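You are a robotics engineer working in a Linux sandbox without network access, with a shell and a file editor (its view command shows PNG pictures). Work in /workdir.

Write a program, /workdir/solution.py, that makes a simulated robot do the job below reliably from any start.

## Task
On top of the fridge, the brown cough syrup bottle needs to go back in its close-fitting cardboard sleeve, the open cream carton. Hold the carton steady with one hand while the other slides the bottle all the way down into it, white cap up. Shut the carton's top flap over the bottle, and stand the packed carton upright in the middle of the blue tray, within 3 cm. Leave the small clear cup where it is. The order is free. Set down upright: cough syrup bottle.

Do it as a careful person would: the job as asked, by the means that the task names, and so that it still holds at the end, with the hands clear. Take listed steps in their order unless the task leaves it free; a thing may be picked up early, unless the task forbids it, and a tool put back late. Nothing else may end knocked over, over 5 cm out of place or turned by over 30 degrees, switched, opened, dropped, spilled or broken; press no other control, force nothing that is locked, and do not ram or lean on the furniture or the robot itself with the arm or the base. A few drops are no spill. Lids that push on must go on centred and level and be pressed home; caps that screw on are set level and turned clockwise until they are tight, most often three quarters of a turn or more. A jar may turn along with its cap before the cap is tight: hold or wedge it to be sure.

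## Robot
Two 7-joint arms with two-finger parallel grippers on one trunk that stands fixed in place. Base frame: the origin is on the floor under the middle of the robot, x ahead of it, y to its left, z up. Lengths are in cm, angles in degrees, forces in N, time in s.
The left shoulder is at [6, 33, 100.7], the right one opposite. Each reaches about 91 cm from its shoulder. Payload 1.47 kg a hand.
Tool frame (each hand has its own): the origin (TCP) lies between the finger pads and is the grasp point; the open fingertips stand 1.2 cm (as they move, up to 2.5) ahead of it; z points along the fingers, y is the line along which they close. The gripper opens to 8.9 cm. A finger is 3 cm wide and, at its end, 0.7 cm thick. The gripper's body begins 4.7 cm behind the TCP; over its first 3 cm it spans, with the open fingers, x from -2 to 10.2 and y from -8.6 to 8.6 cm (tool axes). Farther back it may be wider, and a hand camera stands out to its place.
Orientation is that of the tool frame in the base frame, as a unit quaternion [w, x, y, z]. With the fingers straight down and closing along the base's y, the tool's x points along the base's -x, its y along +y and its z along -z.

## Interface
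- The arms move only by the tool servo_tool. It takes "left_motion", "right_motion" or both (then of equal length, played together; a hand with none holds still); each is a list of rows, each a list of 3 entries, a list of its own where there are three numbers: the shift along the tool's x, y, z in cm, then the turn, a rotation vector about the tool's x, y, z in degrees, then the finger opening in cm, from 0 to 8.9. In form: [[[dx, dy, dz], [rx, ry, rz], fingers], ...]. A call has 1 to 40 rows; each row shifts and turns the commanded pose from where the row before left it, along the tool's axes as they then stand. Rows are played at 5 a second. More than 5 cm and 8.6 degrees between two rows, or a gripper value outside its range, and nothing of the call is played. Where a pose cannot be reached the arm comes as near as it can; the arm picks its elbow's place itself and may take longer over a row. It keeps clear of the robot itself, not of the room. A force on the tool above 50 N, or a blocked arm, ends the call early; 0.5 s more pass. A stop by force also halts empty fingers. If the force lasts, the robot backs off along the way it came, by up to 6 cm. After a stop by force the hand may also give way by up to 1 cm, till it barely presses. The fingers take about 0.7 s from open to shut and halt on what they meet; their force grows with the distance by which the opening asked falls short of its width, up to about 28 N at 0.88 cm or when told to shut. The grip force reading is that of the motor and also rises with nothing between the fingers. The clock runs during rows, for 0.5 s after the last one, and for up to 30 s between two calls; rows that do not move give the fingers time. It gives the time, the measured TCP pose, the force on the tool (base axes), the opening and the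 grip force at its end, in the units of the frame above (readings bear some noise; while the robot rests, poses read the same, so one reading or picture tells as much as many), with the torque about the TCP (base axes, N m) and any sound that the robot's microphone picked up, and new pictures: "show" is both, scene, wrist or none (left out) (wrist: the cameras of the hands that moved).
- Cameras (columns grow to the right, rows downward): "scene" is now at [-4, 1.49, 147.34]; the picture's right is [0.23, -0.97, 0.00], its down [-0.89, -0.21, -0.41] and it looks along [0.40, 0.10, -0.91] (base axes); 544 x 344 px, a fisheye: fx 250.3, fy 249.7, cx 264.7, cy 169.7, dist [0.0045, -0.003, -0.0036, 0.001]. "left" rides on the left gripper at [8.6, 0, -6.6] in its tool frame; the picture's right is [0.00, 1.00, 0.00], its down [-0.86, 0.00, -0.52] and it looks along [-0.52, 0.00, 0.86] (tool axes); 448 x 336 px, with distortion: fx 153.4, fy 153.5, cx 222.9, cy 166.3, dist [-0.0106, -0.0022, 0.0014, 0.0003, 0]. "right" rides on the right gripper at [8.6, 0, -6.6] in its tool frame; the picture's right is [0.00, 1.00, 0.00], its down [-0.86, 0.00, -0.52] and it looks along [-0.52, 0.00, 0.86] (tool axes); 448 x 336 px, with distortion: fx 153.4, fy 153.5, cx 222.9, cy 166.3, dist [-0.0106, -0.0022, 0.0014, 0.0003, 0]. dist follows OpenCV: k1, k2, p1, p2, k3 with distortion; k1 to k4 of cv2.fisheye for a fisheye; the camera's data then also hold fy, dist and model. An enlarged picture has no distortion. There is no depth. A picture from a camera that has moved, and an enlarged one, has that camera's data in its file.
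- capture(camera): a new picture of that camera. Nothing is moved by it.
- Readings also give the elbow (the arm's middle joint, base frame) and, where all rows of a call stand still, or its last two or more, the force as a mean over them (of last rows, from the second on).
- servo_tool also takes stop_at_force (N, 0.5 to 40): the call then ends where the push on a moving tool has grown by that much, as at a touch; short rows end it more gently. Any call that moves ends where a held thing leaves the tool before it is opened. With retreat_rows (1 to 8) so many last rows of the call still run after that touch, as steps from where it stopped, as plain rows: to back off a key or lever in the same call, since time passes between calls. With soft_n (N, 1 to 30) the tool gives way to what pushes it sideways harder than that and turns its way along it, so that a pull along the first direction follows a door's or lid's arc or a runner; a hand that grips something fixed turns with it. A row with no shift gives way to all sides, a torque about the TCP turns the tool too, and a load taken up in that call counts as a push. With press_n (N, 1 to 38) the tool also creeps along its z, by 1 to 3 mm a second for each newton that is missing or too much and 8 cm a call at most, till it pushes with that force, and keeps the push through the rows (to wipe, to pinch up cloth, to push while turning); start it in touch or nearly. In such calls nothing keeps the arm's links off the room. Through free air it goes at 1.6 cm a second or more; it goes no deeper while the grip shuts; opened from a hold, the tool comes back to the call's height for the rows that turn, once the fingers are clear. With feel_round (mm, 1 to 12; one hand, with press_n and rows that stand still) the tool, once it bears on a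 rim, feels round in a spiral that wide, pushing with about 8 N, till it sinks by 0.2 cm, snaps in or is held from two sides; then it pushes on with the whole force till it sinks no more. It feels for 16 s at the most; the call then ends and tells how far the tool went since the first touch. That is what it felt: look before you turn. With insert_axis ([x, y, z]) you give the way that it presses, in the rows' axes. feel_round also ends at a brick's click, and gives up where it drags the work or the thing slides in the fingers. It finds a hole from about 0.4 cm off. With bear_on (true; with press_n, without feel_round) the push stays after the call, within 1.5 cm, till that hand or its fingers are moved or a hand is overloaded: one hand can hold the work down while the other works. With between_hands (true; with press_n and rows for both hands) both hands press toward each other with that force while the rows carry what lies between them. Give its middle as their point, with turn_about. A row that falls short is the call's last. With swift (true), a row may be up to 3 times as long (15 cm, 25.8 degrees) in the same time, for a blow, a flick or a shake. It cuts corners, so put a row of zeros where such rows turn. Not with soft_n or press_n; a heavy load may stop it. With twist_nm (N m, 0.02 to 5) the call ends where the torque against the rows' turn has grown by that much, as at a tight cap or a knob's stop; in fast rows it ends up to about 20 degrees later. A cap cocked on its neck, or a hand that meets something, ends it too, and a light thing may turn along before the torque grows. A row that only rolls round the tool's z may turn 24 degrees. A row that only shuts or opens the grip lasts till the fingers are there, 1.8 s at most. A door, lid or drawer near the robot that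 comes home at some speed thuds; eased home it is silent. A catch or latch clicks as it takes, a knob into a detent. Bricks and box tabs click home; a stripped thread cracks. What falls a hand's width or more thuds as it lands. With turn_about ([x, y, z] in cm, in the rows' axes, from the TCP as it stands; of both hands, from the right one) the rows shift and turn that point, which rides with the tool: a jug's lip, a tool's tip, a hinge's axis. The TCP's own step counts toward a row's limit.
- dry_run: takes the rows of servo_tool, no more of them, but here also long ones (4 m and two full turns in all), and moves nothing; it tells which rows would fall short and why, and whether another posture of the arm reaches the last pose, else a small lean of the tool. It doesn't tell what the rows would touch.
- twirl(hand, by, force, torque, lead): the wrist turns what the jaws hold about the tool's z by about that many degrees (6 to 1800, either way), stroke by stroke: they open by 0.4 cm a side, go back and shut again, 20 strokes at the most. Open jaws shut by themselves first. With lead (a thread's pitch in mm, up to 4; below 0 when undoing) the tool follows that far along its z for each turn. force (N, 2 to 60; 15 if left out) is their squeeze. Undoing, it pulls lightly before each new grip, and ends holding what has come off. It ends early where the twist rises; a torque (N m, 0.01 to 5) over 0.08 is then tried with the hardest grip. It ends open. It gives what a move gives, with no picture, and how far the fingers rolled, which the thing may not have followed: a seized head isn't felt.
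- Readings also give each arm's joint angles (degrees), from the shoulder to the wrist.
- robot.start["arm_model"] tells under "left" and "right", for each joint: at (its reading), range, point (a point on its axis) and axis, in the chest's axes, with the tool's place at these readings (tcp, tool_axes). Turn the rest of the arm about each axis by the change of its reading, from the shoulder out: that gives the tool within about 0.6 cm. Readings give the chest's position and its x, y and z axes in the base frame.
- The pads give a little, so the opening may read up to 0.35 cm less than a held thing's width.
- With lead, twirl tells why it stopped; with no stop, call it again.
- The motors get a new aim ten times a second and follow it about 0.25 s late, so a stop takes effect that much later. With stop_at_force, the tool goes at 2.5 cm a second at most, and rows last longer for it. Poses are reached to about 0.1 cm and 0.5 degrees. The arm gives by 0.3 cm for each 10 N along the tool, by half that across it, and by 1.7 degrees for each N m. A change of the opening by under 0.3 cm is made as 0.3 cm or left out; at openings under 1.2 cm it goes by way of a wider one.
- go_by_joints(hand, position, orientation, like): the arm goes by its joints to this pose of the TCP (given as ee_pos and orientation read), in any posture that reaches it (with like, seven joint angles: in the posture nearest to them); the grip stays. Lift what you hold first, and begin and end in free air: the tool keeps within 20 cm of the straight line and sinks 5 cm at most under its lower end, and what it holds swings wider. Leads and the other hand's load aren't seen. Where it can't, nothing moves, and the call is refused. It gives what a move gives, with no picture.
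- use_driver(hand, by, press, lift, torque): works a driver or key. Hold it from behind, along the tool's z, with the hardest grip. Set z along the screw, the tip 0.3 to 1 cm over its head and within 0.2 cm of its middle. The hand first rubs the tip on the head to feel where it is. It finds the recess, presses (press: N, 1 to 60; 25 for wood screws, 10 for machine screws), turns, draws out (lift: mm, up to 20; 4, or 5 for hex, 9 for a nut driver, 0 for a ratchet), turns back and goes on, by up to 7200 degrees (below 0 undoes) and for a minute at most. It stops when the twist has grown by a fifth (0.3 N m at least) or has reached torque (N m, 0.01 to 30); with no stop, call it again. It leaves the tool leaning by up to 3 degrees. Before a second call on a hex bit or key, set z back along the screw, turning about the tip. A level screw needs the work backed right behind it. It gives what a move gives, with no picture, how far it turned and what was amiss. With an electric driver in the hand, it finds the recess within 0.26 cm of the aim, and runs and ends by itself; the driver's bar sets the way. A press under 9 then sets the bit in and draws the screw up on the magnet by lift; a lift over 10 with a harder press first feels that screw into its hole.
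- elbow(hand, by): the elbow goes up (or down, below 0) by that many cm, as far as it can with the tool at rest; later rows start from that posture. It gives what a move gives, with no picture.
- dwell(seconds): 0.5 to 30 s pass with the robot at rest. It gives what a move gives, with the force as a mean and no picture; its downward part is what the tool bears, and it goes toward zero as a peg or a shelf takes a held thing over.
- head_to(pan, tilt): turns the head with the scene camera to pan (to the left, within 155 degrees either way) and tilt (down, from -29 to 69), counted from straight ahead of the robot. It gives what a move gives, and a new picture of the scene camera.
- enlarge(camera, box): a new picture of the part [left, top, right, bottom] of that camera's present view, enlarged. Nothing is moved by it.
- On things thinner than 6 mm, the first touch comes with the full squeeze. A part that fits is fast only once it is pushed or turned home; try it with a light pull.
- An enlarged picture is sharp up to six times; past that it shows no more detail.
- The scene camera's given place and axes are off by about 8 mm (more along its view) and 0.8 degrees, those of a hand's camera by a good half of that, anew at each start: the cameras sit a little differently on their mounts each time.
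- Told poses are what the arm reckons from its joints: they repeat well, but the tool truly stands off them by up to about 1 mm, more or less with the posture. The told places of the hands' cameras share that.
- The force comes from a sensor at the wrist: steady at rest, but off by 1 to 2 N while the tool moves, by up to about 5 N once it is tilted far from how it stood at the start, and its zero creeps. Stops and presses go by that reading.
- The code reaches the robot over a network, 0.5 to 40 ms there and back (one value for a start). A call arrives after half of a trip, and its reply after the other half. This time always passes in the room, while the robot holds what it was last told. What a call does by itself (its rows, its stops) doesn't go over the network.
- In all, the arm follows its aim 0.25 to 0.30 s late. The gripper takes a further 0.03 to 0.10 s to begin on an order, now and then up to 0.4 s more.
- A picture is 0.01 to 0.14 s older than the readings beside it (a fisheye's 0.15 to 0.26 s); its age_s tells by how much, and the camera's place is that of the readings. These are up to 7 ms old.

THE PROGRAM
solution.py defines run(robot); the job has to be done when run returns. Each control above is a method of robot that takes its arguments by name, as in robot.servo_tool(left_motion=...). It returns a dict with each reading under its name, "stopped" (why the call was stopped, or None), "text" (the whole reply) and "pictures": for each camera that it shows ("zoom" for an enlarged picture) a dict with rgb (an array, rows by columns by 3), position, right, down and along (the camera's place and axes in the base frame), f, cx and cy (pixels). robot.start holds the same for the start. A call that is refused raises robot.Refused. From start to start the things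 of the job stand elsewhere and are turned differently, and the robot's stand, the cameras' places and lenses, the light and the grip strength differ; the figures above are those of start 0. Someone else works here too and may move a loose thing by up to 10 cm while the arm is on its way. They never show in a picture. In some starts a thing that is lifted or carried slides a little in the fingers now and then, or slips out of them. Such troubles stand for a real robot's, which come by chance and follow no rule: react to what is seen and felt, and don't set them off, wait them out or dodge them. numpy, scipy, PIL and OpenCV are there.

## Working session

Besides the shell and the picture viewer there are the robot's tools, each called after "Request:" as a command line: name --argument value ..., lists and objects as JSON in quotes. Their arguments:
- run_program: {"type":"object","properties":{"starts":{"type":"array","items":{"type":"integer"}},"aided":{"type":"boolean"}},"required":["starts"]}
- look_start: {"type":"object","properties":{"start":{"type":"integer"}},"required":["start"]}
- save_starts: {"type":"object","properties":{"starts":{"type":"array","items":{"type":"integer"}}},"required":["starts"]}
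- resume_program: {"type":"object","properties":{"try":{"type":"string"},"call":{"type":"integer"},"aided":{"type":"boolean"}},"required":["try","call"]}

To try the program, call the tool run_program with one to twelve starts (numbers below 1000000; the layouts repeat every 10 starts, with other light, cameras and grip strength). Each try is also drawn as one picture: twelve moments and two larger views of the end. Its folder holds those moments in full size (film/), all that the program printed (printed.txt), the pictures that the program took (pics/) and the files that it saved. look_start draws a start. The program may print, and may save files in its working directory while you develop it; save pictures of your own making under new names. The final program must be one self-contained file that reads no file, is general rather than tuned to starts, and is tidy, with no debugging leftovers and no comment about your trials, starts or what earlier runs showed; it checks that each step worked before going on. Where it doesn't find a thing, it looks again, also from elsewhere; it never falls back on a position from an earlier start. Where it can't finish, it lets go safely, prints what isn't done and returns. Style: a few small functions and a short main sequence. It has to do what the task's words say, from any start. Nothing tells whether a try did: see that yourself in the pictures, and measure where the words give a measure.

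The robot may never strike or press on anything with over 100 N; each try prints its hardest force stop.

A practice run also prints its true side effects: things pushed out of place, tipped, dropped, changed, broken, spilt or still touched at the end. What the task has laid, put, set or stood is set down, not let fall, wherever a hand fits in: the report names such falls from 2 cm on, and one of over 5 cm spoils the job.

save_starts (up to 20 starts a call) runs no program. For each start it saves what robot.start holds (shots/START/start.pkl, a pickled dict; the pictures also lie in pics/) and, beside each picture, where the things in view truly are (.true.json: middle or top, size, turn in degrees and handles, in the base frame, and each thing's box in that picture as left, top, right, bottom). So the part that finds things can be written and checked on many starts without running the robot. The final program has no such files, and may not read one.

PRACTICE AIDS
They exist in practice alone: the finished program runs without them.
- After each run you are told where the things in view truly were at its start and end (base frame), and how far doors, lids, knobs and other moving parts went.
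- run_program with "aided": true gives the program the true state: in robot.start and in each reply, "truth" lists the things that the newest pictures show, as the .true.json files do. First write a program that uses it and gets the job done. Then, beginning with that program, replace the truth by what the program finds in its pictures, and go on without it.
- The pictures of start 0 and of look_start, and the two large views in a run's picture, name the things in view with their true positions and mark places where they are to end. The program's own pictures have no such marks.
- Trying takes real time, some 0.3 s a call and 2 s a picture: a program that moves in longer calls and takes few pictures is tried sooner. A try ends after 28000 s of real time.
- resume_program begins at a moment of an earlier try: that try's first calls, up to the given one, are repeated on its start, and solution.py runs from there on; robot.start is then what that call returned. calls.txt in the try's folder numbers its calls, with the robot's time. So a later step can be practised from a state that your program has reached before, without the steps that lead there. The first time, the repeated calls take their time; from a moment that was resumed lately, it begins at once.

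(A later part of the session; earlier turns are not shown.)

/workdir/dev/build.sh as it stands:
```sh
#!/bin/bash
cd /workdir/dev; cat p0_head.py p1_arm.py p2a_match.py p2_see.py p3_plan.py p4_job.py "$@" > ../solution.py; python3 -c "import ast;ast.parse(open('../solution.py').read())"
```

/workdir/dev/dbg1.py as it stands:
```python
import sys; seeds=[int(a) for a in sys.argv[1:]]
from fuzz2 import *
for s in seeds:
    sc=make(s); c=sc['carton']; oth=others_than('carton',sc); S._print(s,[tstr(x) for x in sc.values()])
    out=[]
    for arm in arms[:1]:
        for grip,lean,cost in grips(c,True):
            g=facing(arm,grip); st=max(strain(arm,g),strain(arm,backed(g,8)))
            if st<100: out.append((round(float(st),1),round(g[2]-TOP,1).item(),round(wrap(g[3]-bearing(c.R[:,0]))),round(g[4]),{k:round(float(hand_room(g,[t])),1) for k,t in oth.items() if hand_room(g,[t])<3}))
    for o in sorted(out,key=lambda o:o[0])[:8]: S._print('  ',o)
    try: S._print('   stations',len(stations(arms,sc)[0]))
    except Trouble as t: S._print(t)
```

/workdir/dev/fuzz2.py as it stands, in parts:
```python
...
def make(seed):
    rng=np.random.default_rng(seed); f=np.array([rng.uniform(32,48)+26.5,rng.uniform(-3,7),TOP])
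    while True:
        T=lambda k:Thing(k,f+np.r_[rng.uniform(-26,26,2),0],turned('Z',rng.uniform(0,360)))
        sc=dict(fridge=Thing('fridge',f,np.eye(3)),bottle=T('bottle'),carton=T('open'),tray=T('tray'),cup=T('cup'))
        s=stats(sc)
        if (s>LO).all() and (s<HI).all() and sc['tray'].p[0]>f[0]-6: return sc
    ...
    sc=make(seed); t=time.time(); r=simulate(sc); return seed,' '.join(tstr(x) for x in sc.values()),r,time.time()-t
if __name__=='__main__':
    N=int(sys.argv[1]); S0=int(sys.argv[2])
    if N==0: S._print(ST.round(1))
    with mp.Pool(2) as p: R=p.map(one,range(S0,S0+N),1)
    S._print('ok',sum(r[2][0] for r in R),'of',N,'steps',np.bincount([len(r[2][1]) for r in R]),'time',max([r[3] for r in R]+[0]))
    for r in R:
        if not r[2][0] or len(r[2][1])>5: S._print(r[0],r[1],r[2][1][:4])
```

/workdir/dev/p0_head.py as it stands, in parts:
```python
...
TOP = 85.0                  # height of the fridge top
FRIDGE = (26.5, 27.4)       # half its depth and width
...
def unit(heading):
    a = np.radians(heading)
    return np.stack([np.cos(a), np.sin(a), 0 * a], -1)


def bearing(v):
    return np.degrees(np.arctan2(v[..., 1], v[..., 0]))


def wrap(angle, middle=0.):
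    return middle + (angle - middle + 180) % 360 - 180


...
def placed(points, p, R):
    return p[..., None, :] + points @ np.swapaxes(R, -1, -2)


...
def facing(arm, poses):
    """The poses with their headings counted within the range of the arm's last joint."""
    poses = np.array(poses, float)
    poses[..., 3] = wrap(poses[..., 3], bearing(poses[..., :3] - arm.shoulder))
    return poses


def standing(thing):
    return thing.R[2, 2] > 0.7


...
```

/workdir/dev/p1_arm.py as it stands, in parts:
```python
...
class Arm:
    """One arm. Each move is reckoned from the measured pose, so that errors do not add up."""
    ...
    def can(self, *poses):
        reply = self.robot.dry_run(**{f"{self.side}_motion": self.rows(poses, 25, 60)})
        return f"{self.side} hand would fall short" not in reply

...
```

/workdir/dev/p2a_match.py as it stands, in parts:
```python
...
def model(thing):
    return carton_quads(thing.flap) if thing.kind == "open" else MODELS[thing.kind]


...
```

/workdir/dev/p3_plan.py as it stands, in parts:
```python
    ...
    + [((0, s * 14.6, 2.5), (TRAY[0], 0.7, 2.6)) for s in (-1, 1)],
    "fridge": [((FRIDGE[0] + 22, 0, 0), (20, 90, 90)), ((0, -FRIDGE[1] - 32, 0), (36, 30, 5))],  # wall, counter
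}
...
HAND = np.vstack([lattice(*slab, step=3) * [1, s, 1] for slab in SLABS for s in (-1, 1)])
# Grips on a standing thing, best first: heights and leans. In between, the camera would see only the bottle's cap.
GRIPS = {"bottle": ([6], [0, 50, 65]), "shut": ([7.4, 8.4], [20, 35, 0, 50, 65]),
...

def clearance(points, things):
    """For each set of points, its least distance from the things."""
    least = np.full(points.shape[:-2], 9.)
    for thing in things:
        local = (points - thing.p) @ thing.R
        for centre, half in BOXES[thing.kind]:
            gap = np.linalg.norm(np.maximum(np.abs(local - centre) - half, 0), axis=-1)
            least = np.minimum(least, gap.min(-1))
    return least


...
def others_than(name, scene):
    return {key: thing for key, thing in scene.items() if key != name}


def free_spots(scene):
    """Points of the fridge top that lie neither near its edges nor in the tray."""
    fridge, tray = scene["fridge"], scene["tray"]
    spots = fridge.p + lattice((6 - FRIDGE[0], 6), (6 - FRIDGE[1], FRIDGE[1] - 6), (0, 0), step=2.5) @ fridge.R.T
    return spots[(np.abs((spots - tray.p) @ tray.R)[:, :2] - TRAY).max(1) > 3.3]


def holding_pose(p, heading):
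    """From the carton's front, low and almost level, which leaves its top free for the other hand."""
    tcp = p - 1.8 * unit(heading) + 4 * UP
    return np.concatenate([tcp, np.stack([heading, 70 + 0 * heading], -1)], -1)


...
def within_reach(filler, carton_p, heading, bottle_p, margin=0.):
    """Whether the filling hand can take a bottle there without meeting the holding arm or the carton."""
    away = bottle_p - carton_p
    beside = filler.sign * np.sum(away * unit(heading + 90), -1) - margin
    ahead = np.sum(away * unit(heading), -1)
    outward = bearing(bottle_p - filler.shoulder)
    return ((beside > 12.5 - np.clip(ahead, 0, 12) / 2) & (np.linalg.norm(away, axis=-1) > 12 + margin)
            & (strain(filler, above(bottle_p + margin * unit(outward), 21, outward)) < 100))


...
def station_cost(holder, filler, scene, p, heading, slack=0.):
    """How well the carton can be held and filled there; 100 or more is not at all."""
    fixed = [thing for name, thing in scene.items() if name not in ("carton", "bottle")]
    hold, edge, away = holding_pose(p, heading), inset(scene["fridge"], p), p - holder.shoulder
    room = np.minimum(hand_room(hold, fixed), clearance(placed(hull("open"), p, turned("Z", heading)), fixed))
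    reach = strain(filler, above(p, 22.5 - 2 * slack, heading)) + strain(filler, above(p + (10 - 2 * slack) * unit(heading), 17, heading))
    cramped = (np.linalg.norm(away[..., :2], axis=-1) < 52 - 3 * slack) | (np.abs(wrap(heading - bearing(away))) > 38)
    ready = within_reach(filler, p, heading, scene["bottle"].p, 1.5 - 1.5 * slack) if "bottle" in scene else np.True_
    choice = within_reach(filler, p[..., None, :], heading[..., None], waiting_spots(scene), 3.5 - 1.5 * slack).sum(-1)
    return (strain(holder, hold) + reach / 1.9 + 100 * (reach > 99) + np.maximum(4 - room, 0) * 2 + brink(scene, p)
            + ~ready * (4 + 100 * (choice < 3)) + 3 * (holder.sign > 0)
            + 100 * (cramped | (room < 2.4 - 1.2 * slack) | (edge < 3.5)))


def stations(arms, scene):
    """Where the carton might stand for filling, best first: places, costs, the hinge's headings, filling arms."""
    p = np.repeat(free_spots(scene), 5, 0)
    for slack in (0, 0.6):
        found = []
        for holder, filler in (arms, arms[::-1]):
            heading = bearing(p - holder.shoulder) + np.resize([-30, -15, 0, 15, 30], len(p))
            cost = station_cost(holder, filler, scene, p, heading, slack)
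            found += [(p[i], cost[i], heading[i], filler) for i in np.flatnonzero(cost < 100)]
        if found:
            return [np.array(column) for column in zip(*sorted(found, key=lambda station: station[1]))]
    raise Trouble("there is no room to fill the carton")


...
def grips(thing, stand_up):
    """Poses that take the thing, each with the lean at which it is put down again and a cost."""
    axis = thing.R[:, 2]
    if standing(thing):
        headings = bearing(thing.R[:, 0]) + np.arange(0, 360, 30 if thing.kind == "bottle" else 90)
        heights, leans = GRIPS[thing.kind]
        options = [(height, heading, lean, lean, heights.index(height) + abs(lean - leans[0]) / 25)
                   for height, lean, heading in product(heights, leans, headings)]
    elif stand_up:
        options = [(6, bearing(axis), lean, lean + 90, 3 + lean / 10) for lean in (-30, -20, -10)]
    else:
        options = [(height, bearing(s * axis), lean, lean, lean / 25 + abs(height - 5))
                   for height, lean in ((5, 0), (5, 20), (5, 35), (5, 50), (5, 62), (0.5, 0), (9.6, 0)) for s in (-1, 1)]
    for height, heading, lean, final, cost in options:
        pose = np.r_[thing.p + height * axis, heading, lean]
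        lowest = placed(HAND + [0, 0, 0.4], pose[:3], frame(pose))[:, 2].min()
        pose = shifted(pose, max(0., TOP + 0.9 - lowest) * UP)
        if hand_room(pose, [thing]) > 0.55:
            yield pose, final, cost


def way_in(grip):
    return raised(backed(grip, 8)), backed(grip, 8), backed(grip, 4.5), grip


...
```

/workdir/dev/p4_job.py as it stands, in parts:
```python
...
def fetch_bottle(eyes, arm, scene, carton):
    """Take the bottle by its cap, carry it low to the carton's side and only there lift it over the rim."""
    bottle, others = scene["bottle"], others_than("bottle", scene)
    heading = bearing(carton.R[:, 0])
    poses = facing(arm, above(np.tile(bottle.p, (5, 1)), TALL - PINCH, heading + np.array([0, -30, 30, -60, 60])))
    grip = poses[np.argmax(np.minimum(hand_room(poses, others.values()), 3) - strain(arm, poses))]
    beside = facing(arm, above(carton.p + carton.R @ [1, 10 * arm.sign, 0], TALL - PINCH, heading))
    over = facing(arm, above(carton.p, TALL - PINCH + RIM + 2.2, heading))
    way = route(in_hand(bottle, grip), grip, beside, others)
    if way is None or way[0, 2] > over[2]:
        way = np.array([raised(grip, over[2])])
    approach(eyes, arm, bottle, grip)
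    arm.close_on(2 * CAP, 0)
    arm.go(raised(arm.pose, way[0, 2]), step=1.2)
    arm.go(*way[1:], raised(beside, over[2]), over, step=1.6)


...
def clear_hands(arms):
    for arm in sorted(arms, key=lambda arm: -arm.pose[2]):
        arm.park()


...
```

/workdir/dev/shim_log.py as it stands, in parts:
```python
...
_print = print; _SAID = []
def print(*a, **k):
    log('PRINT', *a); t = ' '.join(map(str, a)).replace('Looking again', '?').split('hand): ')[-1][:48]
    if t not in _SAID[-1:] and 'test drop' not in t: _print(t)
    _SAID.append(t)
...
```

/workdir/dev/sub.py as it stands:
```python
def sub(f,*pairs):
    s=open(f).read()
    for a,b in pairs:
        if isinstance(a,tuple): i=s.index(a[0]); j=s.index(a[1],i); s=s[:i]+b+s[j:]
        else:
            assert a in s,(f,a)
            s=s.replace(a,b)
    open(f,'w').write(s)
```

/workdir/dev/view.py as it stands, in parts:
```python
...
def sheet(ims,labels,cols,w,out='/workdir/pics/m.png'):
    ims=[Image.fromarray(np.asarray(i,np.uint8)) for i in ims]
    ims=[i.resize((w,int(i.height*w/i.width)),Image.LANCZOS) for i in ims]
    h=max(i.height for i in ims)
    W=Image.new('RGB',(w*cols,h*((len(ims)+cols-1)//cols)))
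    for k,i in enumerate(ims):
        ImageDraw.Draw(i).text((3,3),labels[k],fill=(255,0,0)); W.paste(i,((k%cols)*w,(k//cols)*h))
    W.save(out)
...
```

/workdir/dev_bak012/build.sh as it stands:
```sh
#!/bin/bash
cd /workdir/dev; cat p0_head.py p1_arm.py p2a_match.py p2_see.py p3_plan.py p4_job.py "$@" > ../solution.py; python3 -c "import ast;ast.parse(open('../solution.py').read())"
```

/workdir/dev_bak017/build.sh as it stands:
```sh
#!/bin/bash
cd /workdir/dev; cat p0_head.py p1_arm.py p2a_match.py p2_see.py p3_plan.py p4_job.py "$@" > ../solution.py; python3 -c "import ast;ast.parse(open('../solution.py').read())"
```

View /workdir/pics/m.png

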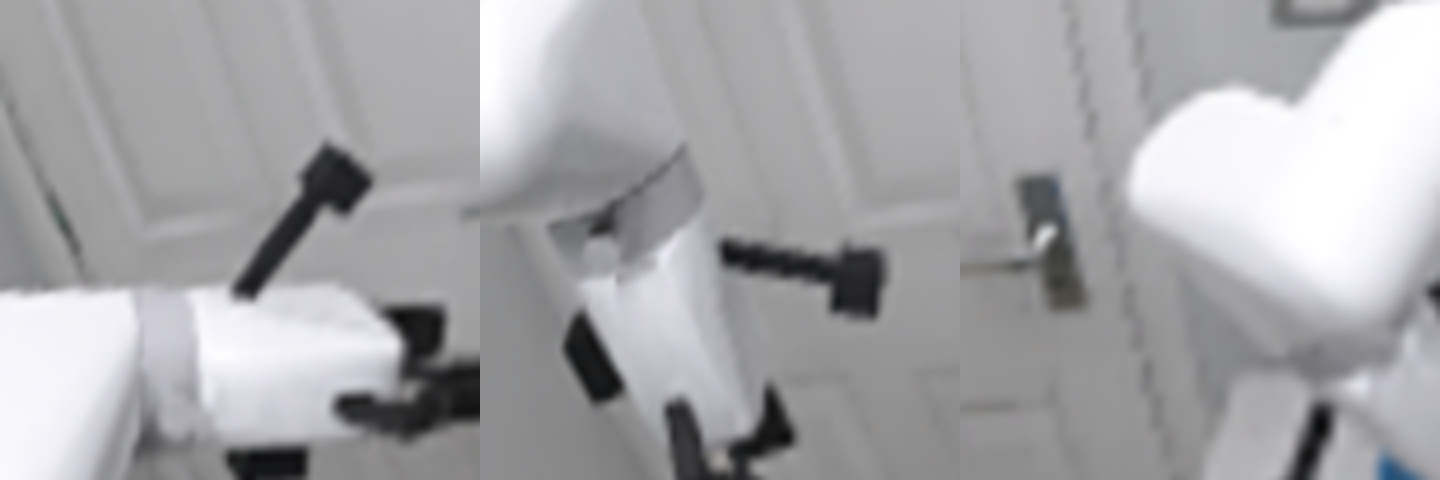

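```bash
cd /workdir/dev; cat > e6.py <<'E'


def run(robot):
    arms = Arm(robot, "right"), Arm(robot, "left")
    clear_hands(arms); out = open('map.txt', 'w')
    for arm in arms:
        for base in (15, 40, 65):
            print(arm.side, base, 'offset -75..75 (inward positive)', file=out)
            for d in (38, 42, 46, 50, 55, 60, 66, 72, 78):
                row = ''
                for off in range(-75, 76, 15):
                    s = -arm.sign; p = np.r_[(arm.shoulder + d * unit(s * base))[:2], TOP]
                    g = facing(arm, holding_pose(p, np.array(s * (base + off), float)))
                    row += 'o' if arm.can(*way_in(g)) else '.'
                print(' ', d, row, file=out)
            if arm.side == 'left': break
E
./build.sh e6.py
```

```text
(no output)
```

Request:
run_program --starts '[0]' --aided true

```text
start 0: the program ran to its end; ended at 21 s after 402 calls; force stops 0; side effects: none; picture: runs/018_start0/film.png
truly, at the start (base frame, cm): cough syrup bottle middle [47.6, 24.0, 89.8], turned 179.0 degrees; opened cough syrup carton middle [64.6, -22.9, 90.3], turned 29.0 degrees; opened cough syrup carton top [64.6, -22.9, 85.3], turned 29.0 degrees; cough syrup carton flap middle [62.8, -19.6, 97.6], turned to 125.0 degrees (shut 0.0, open 170.0); blue stock tray top [63.4, 0.6, 85.3], turned -33.0 degrees; lid middle [47.6, 24.0, 94.2], turned 179.0 degrees; dosing cup middle [55.0, 26.8, 87.1], turned -180.0 degrees; blue stock tray middle [63.4, 0.6, 87.5], turned -33.0 degrees
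truly, at the end (base frame, cm): cough syrup bottle middle [47.6, 24.0, 89.8], turned 179.0 degrees; opened cough syrup carton middle [64.6, -22.9, 90.3], turned 29.0 degrees; opened cough syrup carton top [64.6, -22.9, 85.3], turned 29.0 degrees; cough syrup carton flap middle [62.8, -19.6, 97.6], turned to 125.0 degrees (shut 0.0, open 170.0); blue stock tray top [63.4, 0.6, 85.3], turned -33.0 degrees; lid middle [47.6, 24.0, 94.2], turned 179.0 degrees; dosing cup middle [55.0, 26.8, 87.1], turned -180.0 degrees
truly, parts that move: cough syrup carton flap turns from 0 (shut) to 170 (open) degrees: 125 at the start, 125 to 125 on the way, 125 at the end
```

```bash
cd /workdir/runs; cat $(ls -d 0*|tail -1)/map.txt | paste - - - - - - - - - - | tr '\t' '|'
```

```text
right 15 offset -75..75 (inward positive)|  38 oooo...oooo|  42 ooooo..oooo|  46 ooooooooooo|  50 ooooooooooo|  55 ooooooooooo|  60 ooooooooooo|  66 ooooooooooo|  72 ooooooooooo|  78 .ooooooooo.
right 40 offset -75..75 (inward positive)|  38 oooo...oooo|  42 ooooo..oooo|  46 ooooooooooo|  50 ooooooooooo|  55 ooooooooooo|  60 ooooooooooo|  66 ooooooooooo|  72 ooooooooooo|  78 .ooooooooo.
right 65 offset -75..75 (inward positive)|  38 ..oo...oooo|  42 ..ooo..oooo|  46 ...oooooooo|  50 ...oooooooo|  55 ..ooooooooo|  60 ..ooooooooo|  66 ...oooooooo|  72 ...oooooooo|  78 ....oooooo.
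left 15 offset -75..75 (inward positive)|  38 oooo...oooo|  42 ooooo..oooo|  46 ooooooooooo|  50 ooooooooooo|  55 ooooooooooo|  60 ooooooooooo|  66 ooooooooooo|  72 ooooooooooo|  78 .ooooooooo.
```

```bash
cd /workdir/dev; ./build.sh shim_log.py; python3 - <<'E'
from sub import sub
sub('fuzz2.py',(('if __name__','S._print(\'ok\''),'''if __name__=='__main__':
    seeds=eval(sys.argv[1]); N=len(seeds)
    with mp.Pool(2) as p: R=p.map(one,seeds,1)
    '''),
("""    for r in R:
        if not r[2][0] or len(r[2][1])>5: S._print(r[0],r[1],r[2][1][:4])
""","""    for why in ('no hand','there is no room'): S._print(why,[r[0] for r in R if not r[2][0] and r[2][1][-1].startswith(why)])
    S._print('loop',[r[0] for r in R if len(r[2][1])>6])
    for r in R:
        if len(sys.argv)>2 and (not r[2][0] or len(r[2][1])>5 or sys.argv[2]=='all'): S._print(r[0],r[1],r[2][1][:5])
"""))
E
time timeout 570 python3 fuzz2.py "range(300)"
```

```text
ok 270 of 300 steps [  0  18  19 100 158   5] time 8.199506759643555
no hand [2, 16, 48, 50, 104, 108, 134, 137, 151, 159, 203, 218, 236, 285, 293, 297]
there is no room [26, 34, 36, 123, 153, 171, 173, 176, 189, 210, 211, 224, 250, 290]
loop []
real	7m21.554s
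user	14m20.190s
sys	0m14.160s
```

```bash
cd /workdir/dev; python3 - <<'E'
from sub import sub
sub('p3_plan.py',
(('# Grips on a standing thing','\n\ndef clearance'),'''# Grips on a standing thing, best first: places (height, way past its axis) and leans.
# At a lean between those given, the hand's camera would see only the bottle's cap.
GRIPS = {"bottle": ([(6, 0)], [0, 50, 65]),
         "shut": ([(7.4, 0), (8.4, 0)], [20, 35, 0, 50, 65]),
         "open": ([(9.6, 0), (11.1, 0), (7.6, 0), (6, 0), (7.6, -2.2), (11.5, 1)], [0, 20, 35, 50, 65])}
'''),
(('        heights, leans = GRIPS','        lowest = placed'),'''        places, leans = GRIPS[thing.kind]
        options = [(place, heading, lean, lean, places.index(place) + abs(lean - leans[0]) / 25)
                   for place, lean, heading in product(places, leans, headings)]
    elif stand_up:
        options = [((6, 0), bearing(axis), lean, lean + 90, 3 + lean / 10) for lean in (-30, -20, -10)]
    else:
        options = [((height, 0), bearing(s * axis), lean, lean, lean / 25 + abs(height - 5))
                   for height, lean in ((5, 0), (5, 20), (5, 35), (5, 50), (5, 62), (0.5, 0), (9.6, 0)) for s in (-1, 1)]
    for (height, past), heading, lean, final, cost in options:
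        pose = np.r_[thing.p + height * axis + past * unit(heading), heading, lean]
'''))
E
./build.sh shim_log.py; time python3 fuzz2.py "[2, 16, 48, 50, 104, 108, 134, 137, 151, 159, 203, 218, 236, 285, 293, 297]" all
```

```text
ok 13 of 16 steps [0 1 2 3 9 1] time 6.0686492919921875
no hand [16, 151, 285]
there is no room []
loop []
2 fridge(62.7,-0.0,0) bottle(51.7,9.5,-141) open(74.6,-21.2,-153) tray(75.2,0.8,161) cup(39.9,17.4,-161) ['b:l l0 up5 (49.4,21.4,-135)', 'c:r l20 up5~ (47.0,2.4,26)', 'pack:r', 'c:r l35 up11 (75.2,0.8,26)']
16 fridge(67.6,1.3,0) bottle(46.7,23.7,-113) open(80.9,-24.2,-76) tray(74.9,6.0,46) cup(59.9,-19.5,-120) ['no hand can take what has to be moved']
48 fridge(64.7,3.0,0) bottle(45.3,3.1,11) open(72.4,-21.1,-135) tray(68.2,0.5,47) cup(55.5,22.6,49) ['b:l l0 up5 (49.0,17.2,60)', 'c:r l20 up11 (44.2,3.0,13)', 'pack:r', 'c:r l35 up11 (68.2,0.5,28)']
50 fridge(71.1,5.3,0) bottle(53.8,-11.0,38) open(79.9,-17.2,-172) tray(66.8,10.6,3) cup(88.4,-0.8,13) ['b:l l0 up5 (50.6,26.7,87)', 'c:r l50 up11 (50.6,0.6,-36)', 'b:l l0 up21~ (50.6,-13.7,19)', 'pack:l', 'c:l l20 up11 (66.8,10.6,-20)']
104 fridge(71.9,3.9,0) bottle(83.8,19.6,142) open(62.3,0.9,-130) tray(82.3,0.4,-77) cup(73.8,22.8,-155) ['b:l l50 up5~ (61.1,25.3,142)', 'c:l l20 up11 (51.4,6.3,41)', 'pack:r', 'c:r l50 up11 (82.3,0.4,24)']
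108 fridge(72.2,3.3,0) bottle(64.8,-16.9,93) open(78.6,-19.2,-165) tray(69.3,8.1,46) cup(94.9,25.1,43) ['b:l l50 up11 (54.1,24.7,85)', 'c:r l20 up5 (51.7,-1.4,20)', 'pack:r', 'c:r l35 up11 (69.3,8.1,33)']
134 fridge(74.0,2.0,0) bottle(67.5,14.4,72) open(75.9,-21.8,-73) tray(70.7,-2.0,136) cup(52.3,27.5,123) ['b:l l0 up5 (60.7,21.1,108)', 'c:r l50 up11 (53.5,9.2,12)', 'pack:r', 'c:l l35 up11 (70.7,-2.0,-28)']
137 fridge(72.2,-0.2,0) bottle(56.5,-22.0,-96) open(76.3,-24.8,-112) tray(79.3,11.5,-177) cup(92.6,-17.3,-54) ['c:r l50 up5 (51.7,-5.0,-40)', 'pack:l', 'c:l l50 up11 (79.3,11.5,-16)']
151 fridge(66.4,0.6,0) bottle(83.2,15.6,141) open(58.1,-22.0,-73) tray(70.7,-1.2,-14) cup(90.7,20.9,71) ['c:r l0 up5~ (50.7,3.0,39)', 'no hand can take what has to be moved']
159 fridge(71.5,2.8,0) bottle(72.5,27.2,101) open(76.6,-9.1,-172) tray(69.9,12.4,-101) cup(60.6,-10.9,137) ['b:l l50 up11 (51.0,24.2,49)', 'c:r l20 up5~ (51.0,-2.0,20)', 'pack:r', 'c:l l20 up11 (69.9,12.4,72)']
203 fridge(71.0,0.4,0) bottle(58.5,0.5,-75) open(71.6,-23.1,-92) tray(73.5,4.0,-174) cup(52.7,22.0,-176) ['b:l l0 up5 (55.3,14.7,-160)', 'c:r l50 up5~ (52.9,0.4,35)', 'pack:r', 'c:l l35 up11 (73.5,4.0,67)']
218 fridge(74.2,3.0,0) bottle(58.0,22.1,-49) open(68.2,2.8,-139) tray(80.0,-7.0,166) cup(55.7,7.4,168) ['c:l l50 up11 (53.7,-1.8,48)', 'pack:r', 'c:r l50 up11 (80.0,-7.0,19)']
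236 fridge(71.7,0.1,0) bottle(53.8,4.0,99) open(78.5,-19.3,-155) tray(76.8,-1.4,122) cup(60.3,24.3,-129) ['b:l l0 up5 (53.7,19.2,154)', 'c:r l20 up11 (51.2,-2.2,49)', 'pack:r', 'c:l l50 up11 (76.8,-1.4,64)']
285 fridge(59.2,-0.6,0) bottle(83.2,10.8,-78) open(44.8,3.8,-15) tray(68.0,-1.4,176) cup(50.9,24.5,141) ['c:r l0 up5 (48.3,4.2,41)', 'no hand can take what has to be moved']
293 fridge(69.6,5.4,0) bottle(85.4,22.6,-89) open(63.6,2.7,136) tray(64.2,17.5,105) cup(64.7,-7.8,99) ['b:l l50 up11~ (53.9,-16.0,-136)', 'c:l l20 up11 (49.1,-1.7,-24)', 'pack:l', 'c:l l0 up11 (64.2,17.5,50)']
297 fridge(59.7,-0.2,0) bottle(45.4,17.2,-172) open(77.3,-7.7,-174) tray(71.0,13.8,-68) cup(35.4,-0.4,-35) ['c:l l50 up5 (48.8,-2.6,65)', 'pack:r', 'c:l l20 up11 (71.0,13.8,74)']
real	0m27.733s
user	0m53.047s
sys	0m0.839s
```

```bash
cd /workdir/dev; python3 - <<'E'
from sub import sub
sub('p3_plan.py',('"bottle": ([(6, 0)], [0, 50, 65])','"bottle": ([(6, 0), (10.1, 0)], [0, 50, 65])'))
E
./build.sh shim_log.py; python3 dbg1.py 16;  python3 fuzz2.py "[151, 285]" all
```

```text
16 ['fridge(67.6,1.3,0)', 'bottle(46.7,23.7,-113)', 'open(80.9,-24.2,-76)', 'tray(74.9,6.0,46)', 'cup(59.9,-19.5,-120)']
   (0.7, 7.6, 90, 50, {'fridge': 0.2})
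   (0.9, 6.0, 90, 65, {'fridge': 0.0})
   (0.9, 7.6, 90, 65, {'fridge': 0.4})
   stations 124
ok 1 of 2 steps [0 0 1 0 1] time 10.095727443695068
no hand [285]
there is no room []
loop []
151 fridge(66.4,0.6,0) bottle(83.2,15.6,141) open(58.1,-22.0,-73) tray(70.7,-1.2,-14) cup(90.7,20.9,71) ['b:l l50 up5~ (53.1,22.0,137)', 'c:r l0 up5~ (50.7,3.0,39)', 'pack:r', 'c:r l35 up11 (70.7,-1.2,26)']
285 fridge(59.2,-0.6,0) bottle(83.2,10.8,-78) open(44.8,3.8,-15) tray(68.0,-1.4,176) cup(50.9,24.5,141) ['c:r l0 up5 (48.3,4.2,41)', 'no hand can take what has to be moved']
```

```bash
cd /workdir/dev; python3 - <<'E'
from sub import sub
sub('p3_plan.py',('(7.6, -2.2)','(8.3, -2.2)'))
sub('dbg1.py',("seeds=[int(a) for a in sys.argv[1:]]","name=sys.argv[1]; seeds=[int(a) for a in sys.argv[2:]]"),("c=sc['carton']; oth=others_than('carton',sc)","c=sc[name]; oth=others_than(name,sc)"),("arms[:1]","arms"),("out.append((round(float(st),1),","out.append((round(float(st),1),arm.side,"))
E
./build.sh shim_log.py; python3 dbg1.py bottle 285;  python3 fuzz2.py "[16, 285]" all
```

```text
285 ['fridge(59.2,-0.6,0)', 'bottle(83.2,10.8,-78)', 'open(44.8,3.8,-15)', 'tray(68.0,-1.4,176)', 'cup(50.9,24.5,141)']
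   (0.2, 'left', 6.0, 60, 65, {'fridge': 0.8, 'tray': 0.7})
   (0.2, 'left', 10.1, 60, 65, {'fridge': 0.8})
   (0.4, 'left', 6.0, 60, 50, {'fridge': 0.7, 'tray': 1.1})
   (0.5, 'left', 10.1, 60, 50, {'fridge': 0.7})
   (3.1, 'left', 6.0, 90, 65, {'fridge': 1.1, 'carton': 1.3, 'tray': 1.1})
   (3.1, 'left', 10.1, 90, 65, {'fridge': 1.1})
   (3.5, 'left', 6.0, 90, 50, {'fridge': 1.1, 'tray': 1.7})
   (3.6, 'left', 10.1, 90, 50, {'fridge': 1.1})
   stations 116
ok 1 of 2 steps [0 0 1 1] time 9.023517608642578
no hand [285]
there is no room []
loop []
16 fridge(67.6,1.3,0) bottle(46.7,23.7,-113) open(80.9,-24.2,-76) tray(74.9,6.0,46) cup(59.9,-19.5,-120) ['c:r l65 up11 (49.5,3.7,40)', 'pack:r', 'c:l l35 up11 (74.9,6.0,69)']
285 fridge(59.2,-0.6,0) bottle(83.2,10.8,-78) open(44.8,3.8,-15) tray(68.0,-1.4,176) cup(50.9,24.5,141) ['c:r l0 up5 (48.3,4.2,41)', 'no hand can take what has to be moved']
```

```bash
cd /workdir/dev; cat > dbg2.py <<'E'
import sys
from fuzz2 import *
import cv2
def plot(sc,extra=()):
    im=np.full((300,330,3),255,np.uint8); P=lambda p:(int(165-p[1]*4),int(420-p[0]*4))
    for k,t in sc.items():
        pts=placed(np.vstack([q for q,_ in model(t)][:1 if k=='fridge' else None]),t.p,t.R)
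        cv2.polylines(im,[cv2.convexHull(np.array([P(p) for p in pts]))],True,dict(tray=(0,0,255),bottle=(150,70,0),carton=(200,160,0),cup=(0,160,0)).get(k,(0,0,0)),2)
        if k=='carton': cv2.line(im,P(t.p),P(t.p+5*t.R[:,0]),(255,0,0),2)
    try:
        p,c,h,f=stations(arms,sc)
        for a,b,x in zip(p,h,f): cv2.line(im,P(a),P(a+1.2*unit(b)),(255,0,255) if x.sign>0 else (0,200,200),1)
    except Trouble: pass
    for a,col in zip(arms,((0,200,200),(255,0,255))): cv2.circle(im,P(a.shoulder),4*60,col,1)
    return im
if __name__=='__main__':
    from view import sheet
    seeds=eval(sys.argv[1]); sheet([plot(make(s)) for s in seeds],[str(s) for s in seeds],5,300)
E
python3 dbg2.py "[26, 34, 36, 123, 153, 171, 173, 176, 189, 210, 211, 224, 250, 290]"
```

```text
(no output)
```

View /workdir/pics/m.png

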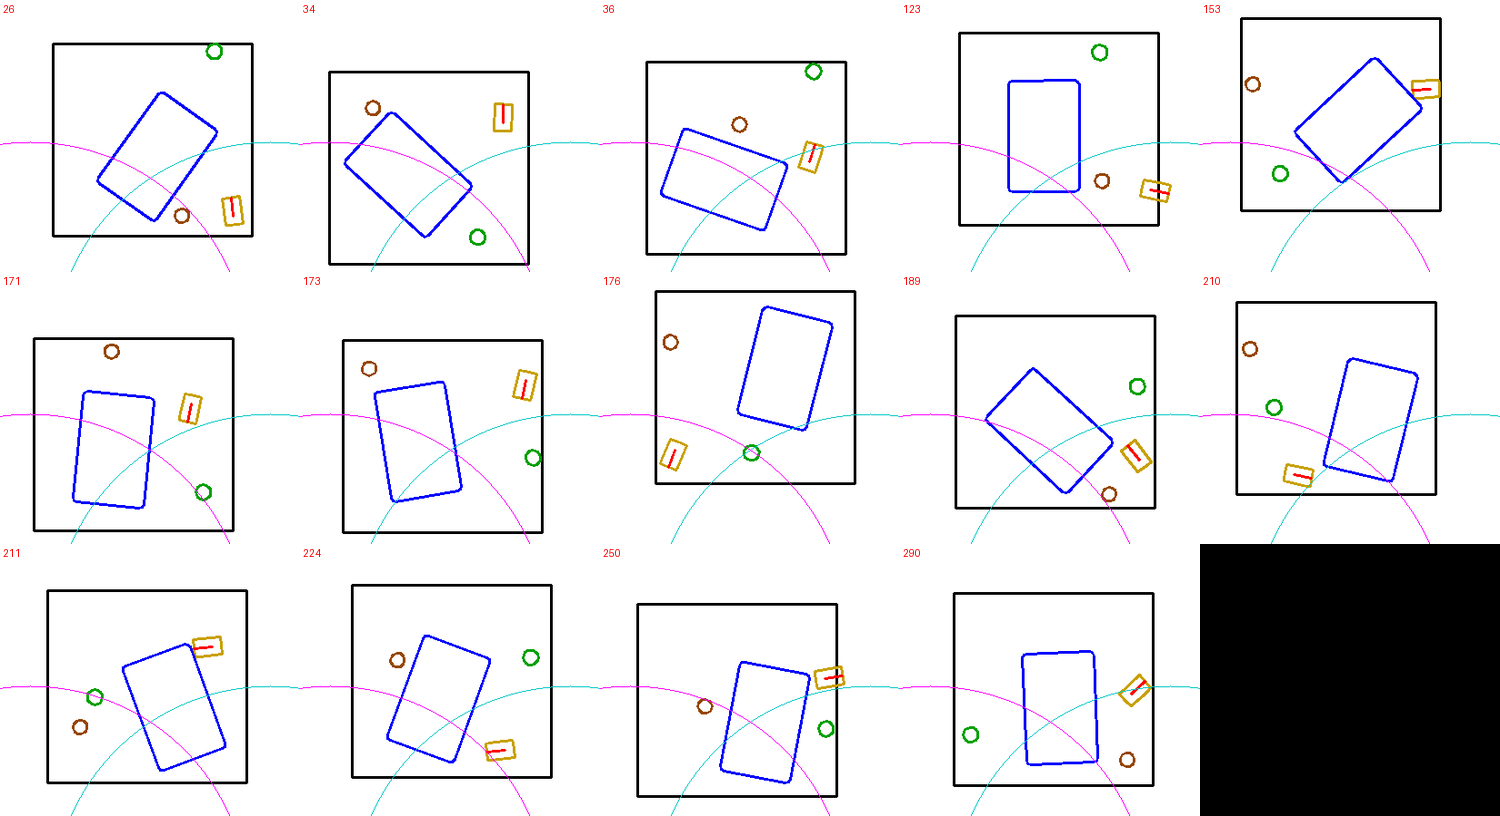

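```bash
cd /workdir/dev; cp p3_plan.py /tmp/p3_a.py; C="[26, 34, 36, 123, 153, 171, 173, 176, 189, 210, 211, 224, 250, 290]"
python3 - <<'E'
from sub import sub
sub('p3_plan.py',('beside > 12.5 - np.clip(ahead, 0, 12) / 2','beside > 12.5 - np.maximum(ahead, 0)'))
E
./build.sh shim_log.py; python3 fuzz2.py "$C"; cp p3_plan.py /tmp/p3_b.py; cp /tmp/p3_a.py p3_plan.py
wide(){ python3 - <<'E'
from sub import sub
sub('p3_plan.py',('< 52 - 3 * slack','< 51 - 4 * slack'),('> 38)','> 68)'),('np.repeat(free_spots(scene), 5, 0)','np.repeat(free_spots(scene), 9, 0)'),('np.resize([-30, -15, 0, 15, 30], len(p))','np.resize(np.arange(-60, 61, 15), len(p))'))
E
}
wide; ./build.sh shim_log.py; python3 fuzz2.py "$C";  cp /tmp/p3_b.py p3_plan.py; wide;  ./build.sh shim_log.py; python3 fuzz2.py "$C" all | cut -c1-3,120-
```

```text
ok 10 of 14 steps [ 0  4  0  0 10] time 5.9226157665252686
no hand []
there is no room [153, 176, 210, 290]
loop []
ok 12 of 14 steps [ 0  2  0  0 12] time 6.509655714035034
no hand []
there is no room [210, 290]
loop []
ok 
no 
the
loo
26 .3,-22.1,-139)', 'c:r l0 up5 (48.3,-14.9,-4)', 'pack:l', 'c:r l20 up11 (61.8,-2.1,29)']
34 7.7,27.1,55)', 'c:r l20 up11 (38.1,17.6,28)', 'pack:r', 'c:l l0 up11 (56.8,11.4,67)']
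36 ,-15.7,-8)', 'b:l l50 up5 (62.6,-18.0,23)', 'pack:l', 'c:l l20 up11 (55.5,7.1,62)']
123 (63.4,-21.5,11)', 'c:r l0 up5 (48.9,-16.7,-19)', 'pack:l', 'c:l l20 up11 (67.5,1.7,-27)']
15357.8,-19.0,105)', 'c:r l65 up11 (53.0,-7.1,20)', 'pack:l', 'c:r l35 up11 (71.8,-2.3,25)']
171~ (56.5,-12.1,138)', 'c:r l20 up11~ (39.6,-7.3,-20)', 'pack:l', 'c:l l20 up11 (55.9,10.1,-25)']
173 (60.8,-14.6,139)', 'c:r l20 up5~ (43.9,-14.6,-6)', 'pack:l', 'c:r l20 up11 (58.2,8.8,39)']
176 (59.8,-22.9,134)', 'c:l l0 up11 (52.5,-11.0,-13)', 'pack:l', 'c:r l35 up11 (78.4,-9.6,18)']
189~ (62.7,-20.6,-108)', 'c:r l0 up5 (45.8,-18.2,-7)', 'pack:l', 'c:l l20 up11 (61.2,0.2,-31)']
210oom to fill the carton']
211(47.6,12.7,138)', 'c:l l0 up5 (45.1,7.9,1)', 'pack:r', 'c:l l20 up11 (60.0,-6.7,-36)']
22463.5,-21.9,101)', 'c:r l0 up5 (49.1,-17.1,-19)', 'pack:l', 'c:r l20 up11 (62.3,3.1,33)']
2501 (41.3,17.8,-5)', 'pack:r', 'c:r l20 up11 (55.8,-4.1,-60)']
290p11 (61.1,15.6,-77)', 'c:r l0 up11 (44.3,15.6,7)', 'pack:r', 'c:l l20 up11 (59.8,-2.8,-34)']
```

```bash
cd /workdir/dev; python3 - <<'E'
from sub import sub
sub('p3_plan.py',('''    "fridge": [((FRIDGE''','''    "holder": [((-15, 0, 7), (11, 8.6, 9))],
    "fridge": [((FRIDGE'''))
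sub('p4_job.py',('''    bottle, others = scene["bottle"], others_than("bottle", scene)
''','''    bottle, others = scene["bottle"], {**others_than("bottle", scene), "holder": carton._replace(kind="holder")}
'''))
E
./build.sh shim_log.py; python3 offline.py; cd /workdir/dev_bak017; sed -i 's#/workdir/dev#/workdir/dev_bak017#' build.sh; ./build.sh shim_log.py; python3 offline.py; cd ../dev; ./build.sh shim_log.py
```

```text
0 True ['c:r l0 up11 (48.3,9.1,30)', 'pack:r', 'c:l l20 up11 (63.4,0.6,61)'] 2.8
1 True ['c:l l0 up5 (48.1,4.4,42)', 'pack:r', 'c:l l20 up11 (72.7,16.5,76)'] 3.1
2 True ['b:l l0 up5 (60.5,16.3,13)', 'c:r l0 up5 (48.4,-2.8,35)', 'pack:r', 'c:r l35 up11 (74.4,-16.8,13)'] 7.6
3 True ['c:r l20 up5~ (52.7,14.1,45)', 'pack:r', 'c:r l50 up11 (75.4,6.9,30)'] 2.6
4 True ['b:l l0 up5 (53.0,23.4,18)', 'c:r l0 up5 (53.0,-0.4,50)', 'pack:r', 'c:l l50 up11 (83.4,9.2,73)'] 4.9
5 True ['c:r l0 up5 (45.7,6.8,45)', 'pack:r', 'c:r l20 up11 (61.9,-8.3,24)'] 4.8
6 True ['c:r l0 up5 (48.6,4.4,41)', 'pack:r', 'c:r l35 up11 (72.8,-2.4,25)'] 4.8
7 True ['b:l l0 up5 (48.8,21.0,14)', 'c:r l65 up5~ (53.6,2.0,66)', 'pack:r', 'c:l l50 up11 (80.4,2.0,67)'] 5.1
8 True ['c:r l0 up5 (50.7,-0.6,66)', 'pack:r', 'c:r l50 up11 (76.4,3.1,27)'] 2.5
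9 True ['b:l l50 up11 (55.8,23.4,-11)', 'c:l l0 up5 (55.8,9.1,40)', 'pack:r', 'c:r l50 up11 (81.4,-2.9,22)'] 4.1
0 True ['c:r l0 up11 (48.3,9.1,30)', 'pack:r', 'c:l l20 up11 (63.4,0.6,61)'] 2.0
1 True ['c:l l0 up5 (50.5,4.4,40)', 'pack:r', 'c:l l20 up11 (72.7,16.5,76)'] 2.0
2 True ['b:l l0 up5 (50.8,18.6,12)', 'c:r l0 up5 (48.4,-2.8,35)', 'pack:r', 'c:r l35 up11 (74.4,-16.8,13)'] 4.1
3 True ['c:r l0 up5 (52.7,-2.5,33)', 'pack:r', 'c:l l35 up11 (75.4,6.9,69)'] 1.7
4 True ['b:l l0 up5 (53.0,23.4,18)', 'c:r l0 up5 (53.0,-0.4,50)', 'pack:r', 'c:l l50 up11 (83.4,9.2,73)'] 3.0
5 True ['c:r l0 up5 (45.7,6.8,15)', 'pack:r', 'c:r l20 up11 (61.9,-8.3,24)'] 2.1
6 True ['c:r l0 up5 (48.6,4.4,41)', 'pack:r', 'c:r l35 up11 (72.8,-2.4,25)'] 3.0
7 True ['b:l l0 up5 (48.8,21.0,14)', 'c:r l65 up5~ (53.6,2.0,66)', 'pack:r', 'c:l l50 up11 (80.4,2.0,67)'] 3.2
8 True ['c:r l0 up5 (50.7,-0.6,66)', 'pack:r', 'c:r l50 up11 (76.4,3.1,27)'] 1.8
9 True ['b:l l50 up11 (55.8,23.4,19)', 'c:l l0 up5 (55.8,9.1,40)', 'pack:r', 'c:r l50 up11 (81.4,-2.9,22)'] 3.0
```

```bash
cd /workdir/dev; cat > shim_exotic.py <<'E'


# ======== dev stress: prefer the rare stations and grips
_rng2 = np.random.default_rng(); _SIDE = _rng2.choice([-1, 1])
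_station_cost = station_cost
def station_cost(holder, filler, scene, p, heading, slack=0.):
    c = _station_cost(holder, filler, scene, p, heading, slack); off = wrap(heading - bearing(p - holder.shoulder))
    return np.where(c < 100, 0.4 * c + 14 * (np.abs(off) < 40) + 4 * (np.abs(off) < 55) + 5 * (off * _SIDE < 0), c)
_grips = grips
def grips(thing, stand_up):
    for pose, final, cost in _grips(thing, stand_up):
        off = np.linalg.norm((pose[:3] - thing.p)[:2])
        rare = off > 0.5 or (thing.kind == 'bottle' and pose[2] > TOP + 9)
        yield pose, final, cost if not standing(thing) or thing.kind == 'shut' else _rng2.uniform(0, 4) + 10 * (not rare)
E
./build.sh shim_log.py shim_exotic.py
```

```text
(no output)
```

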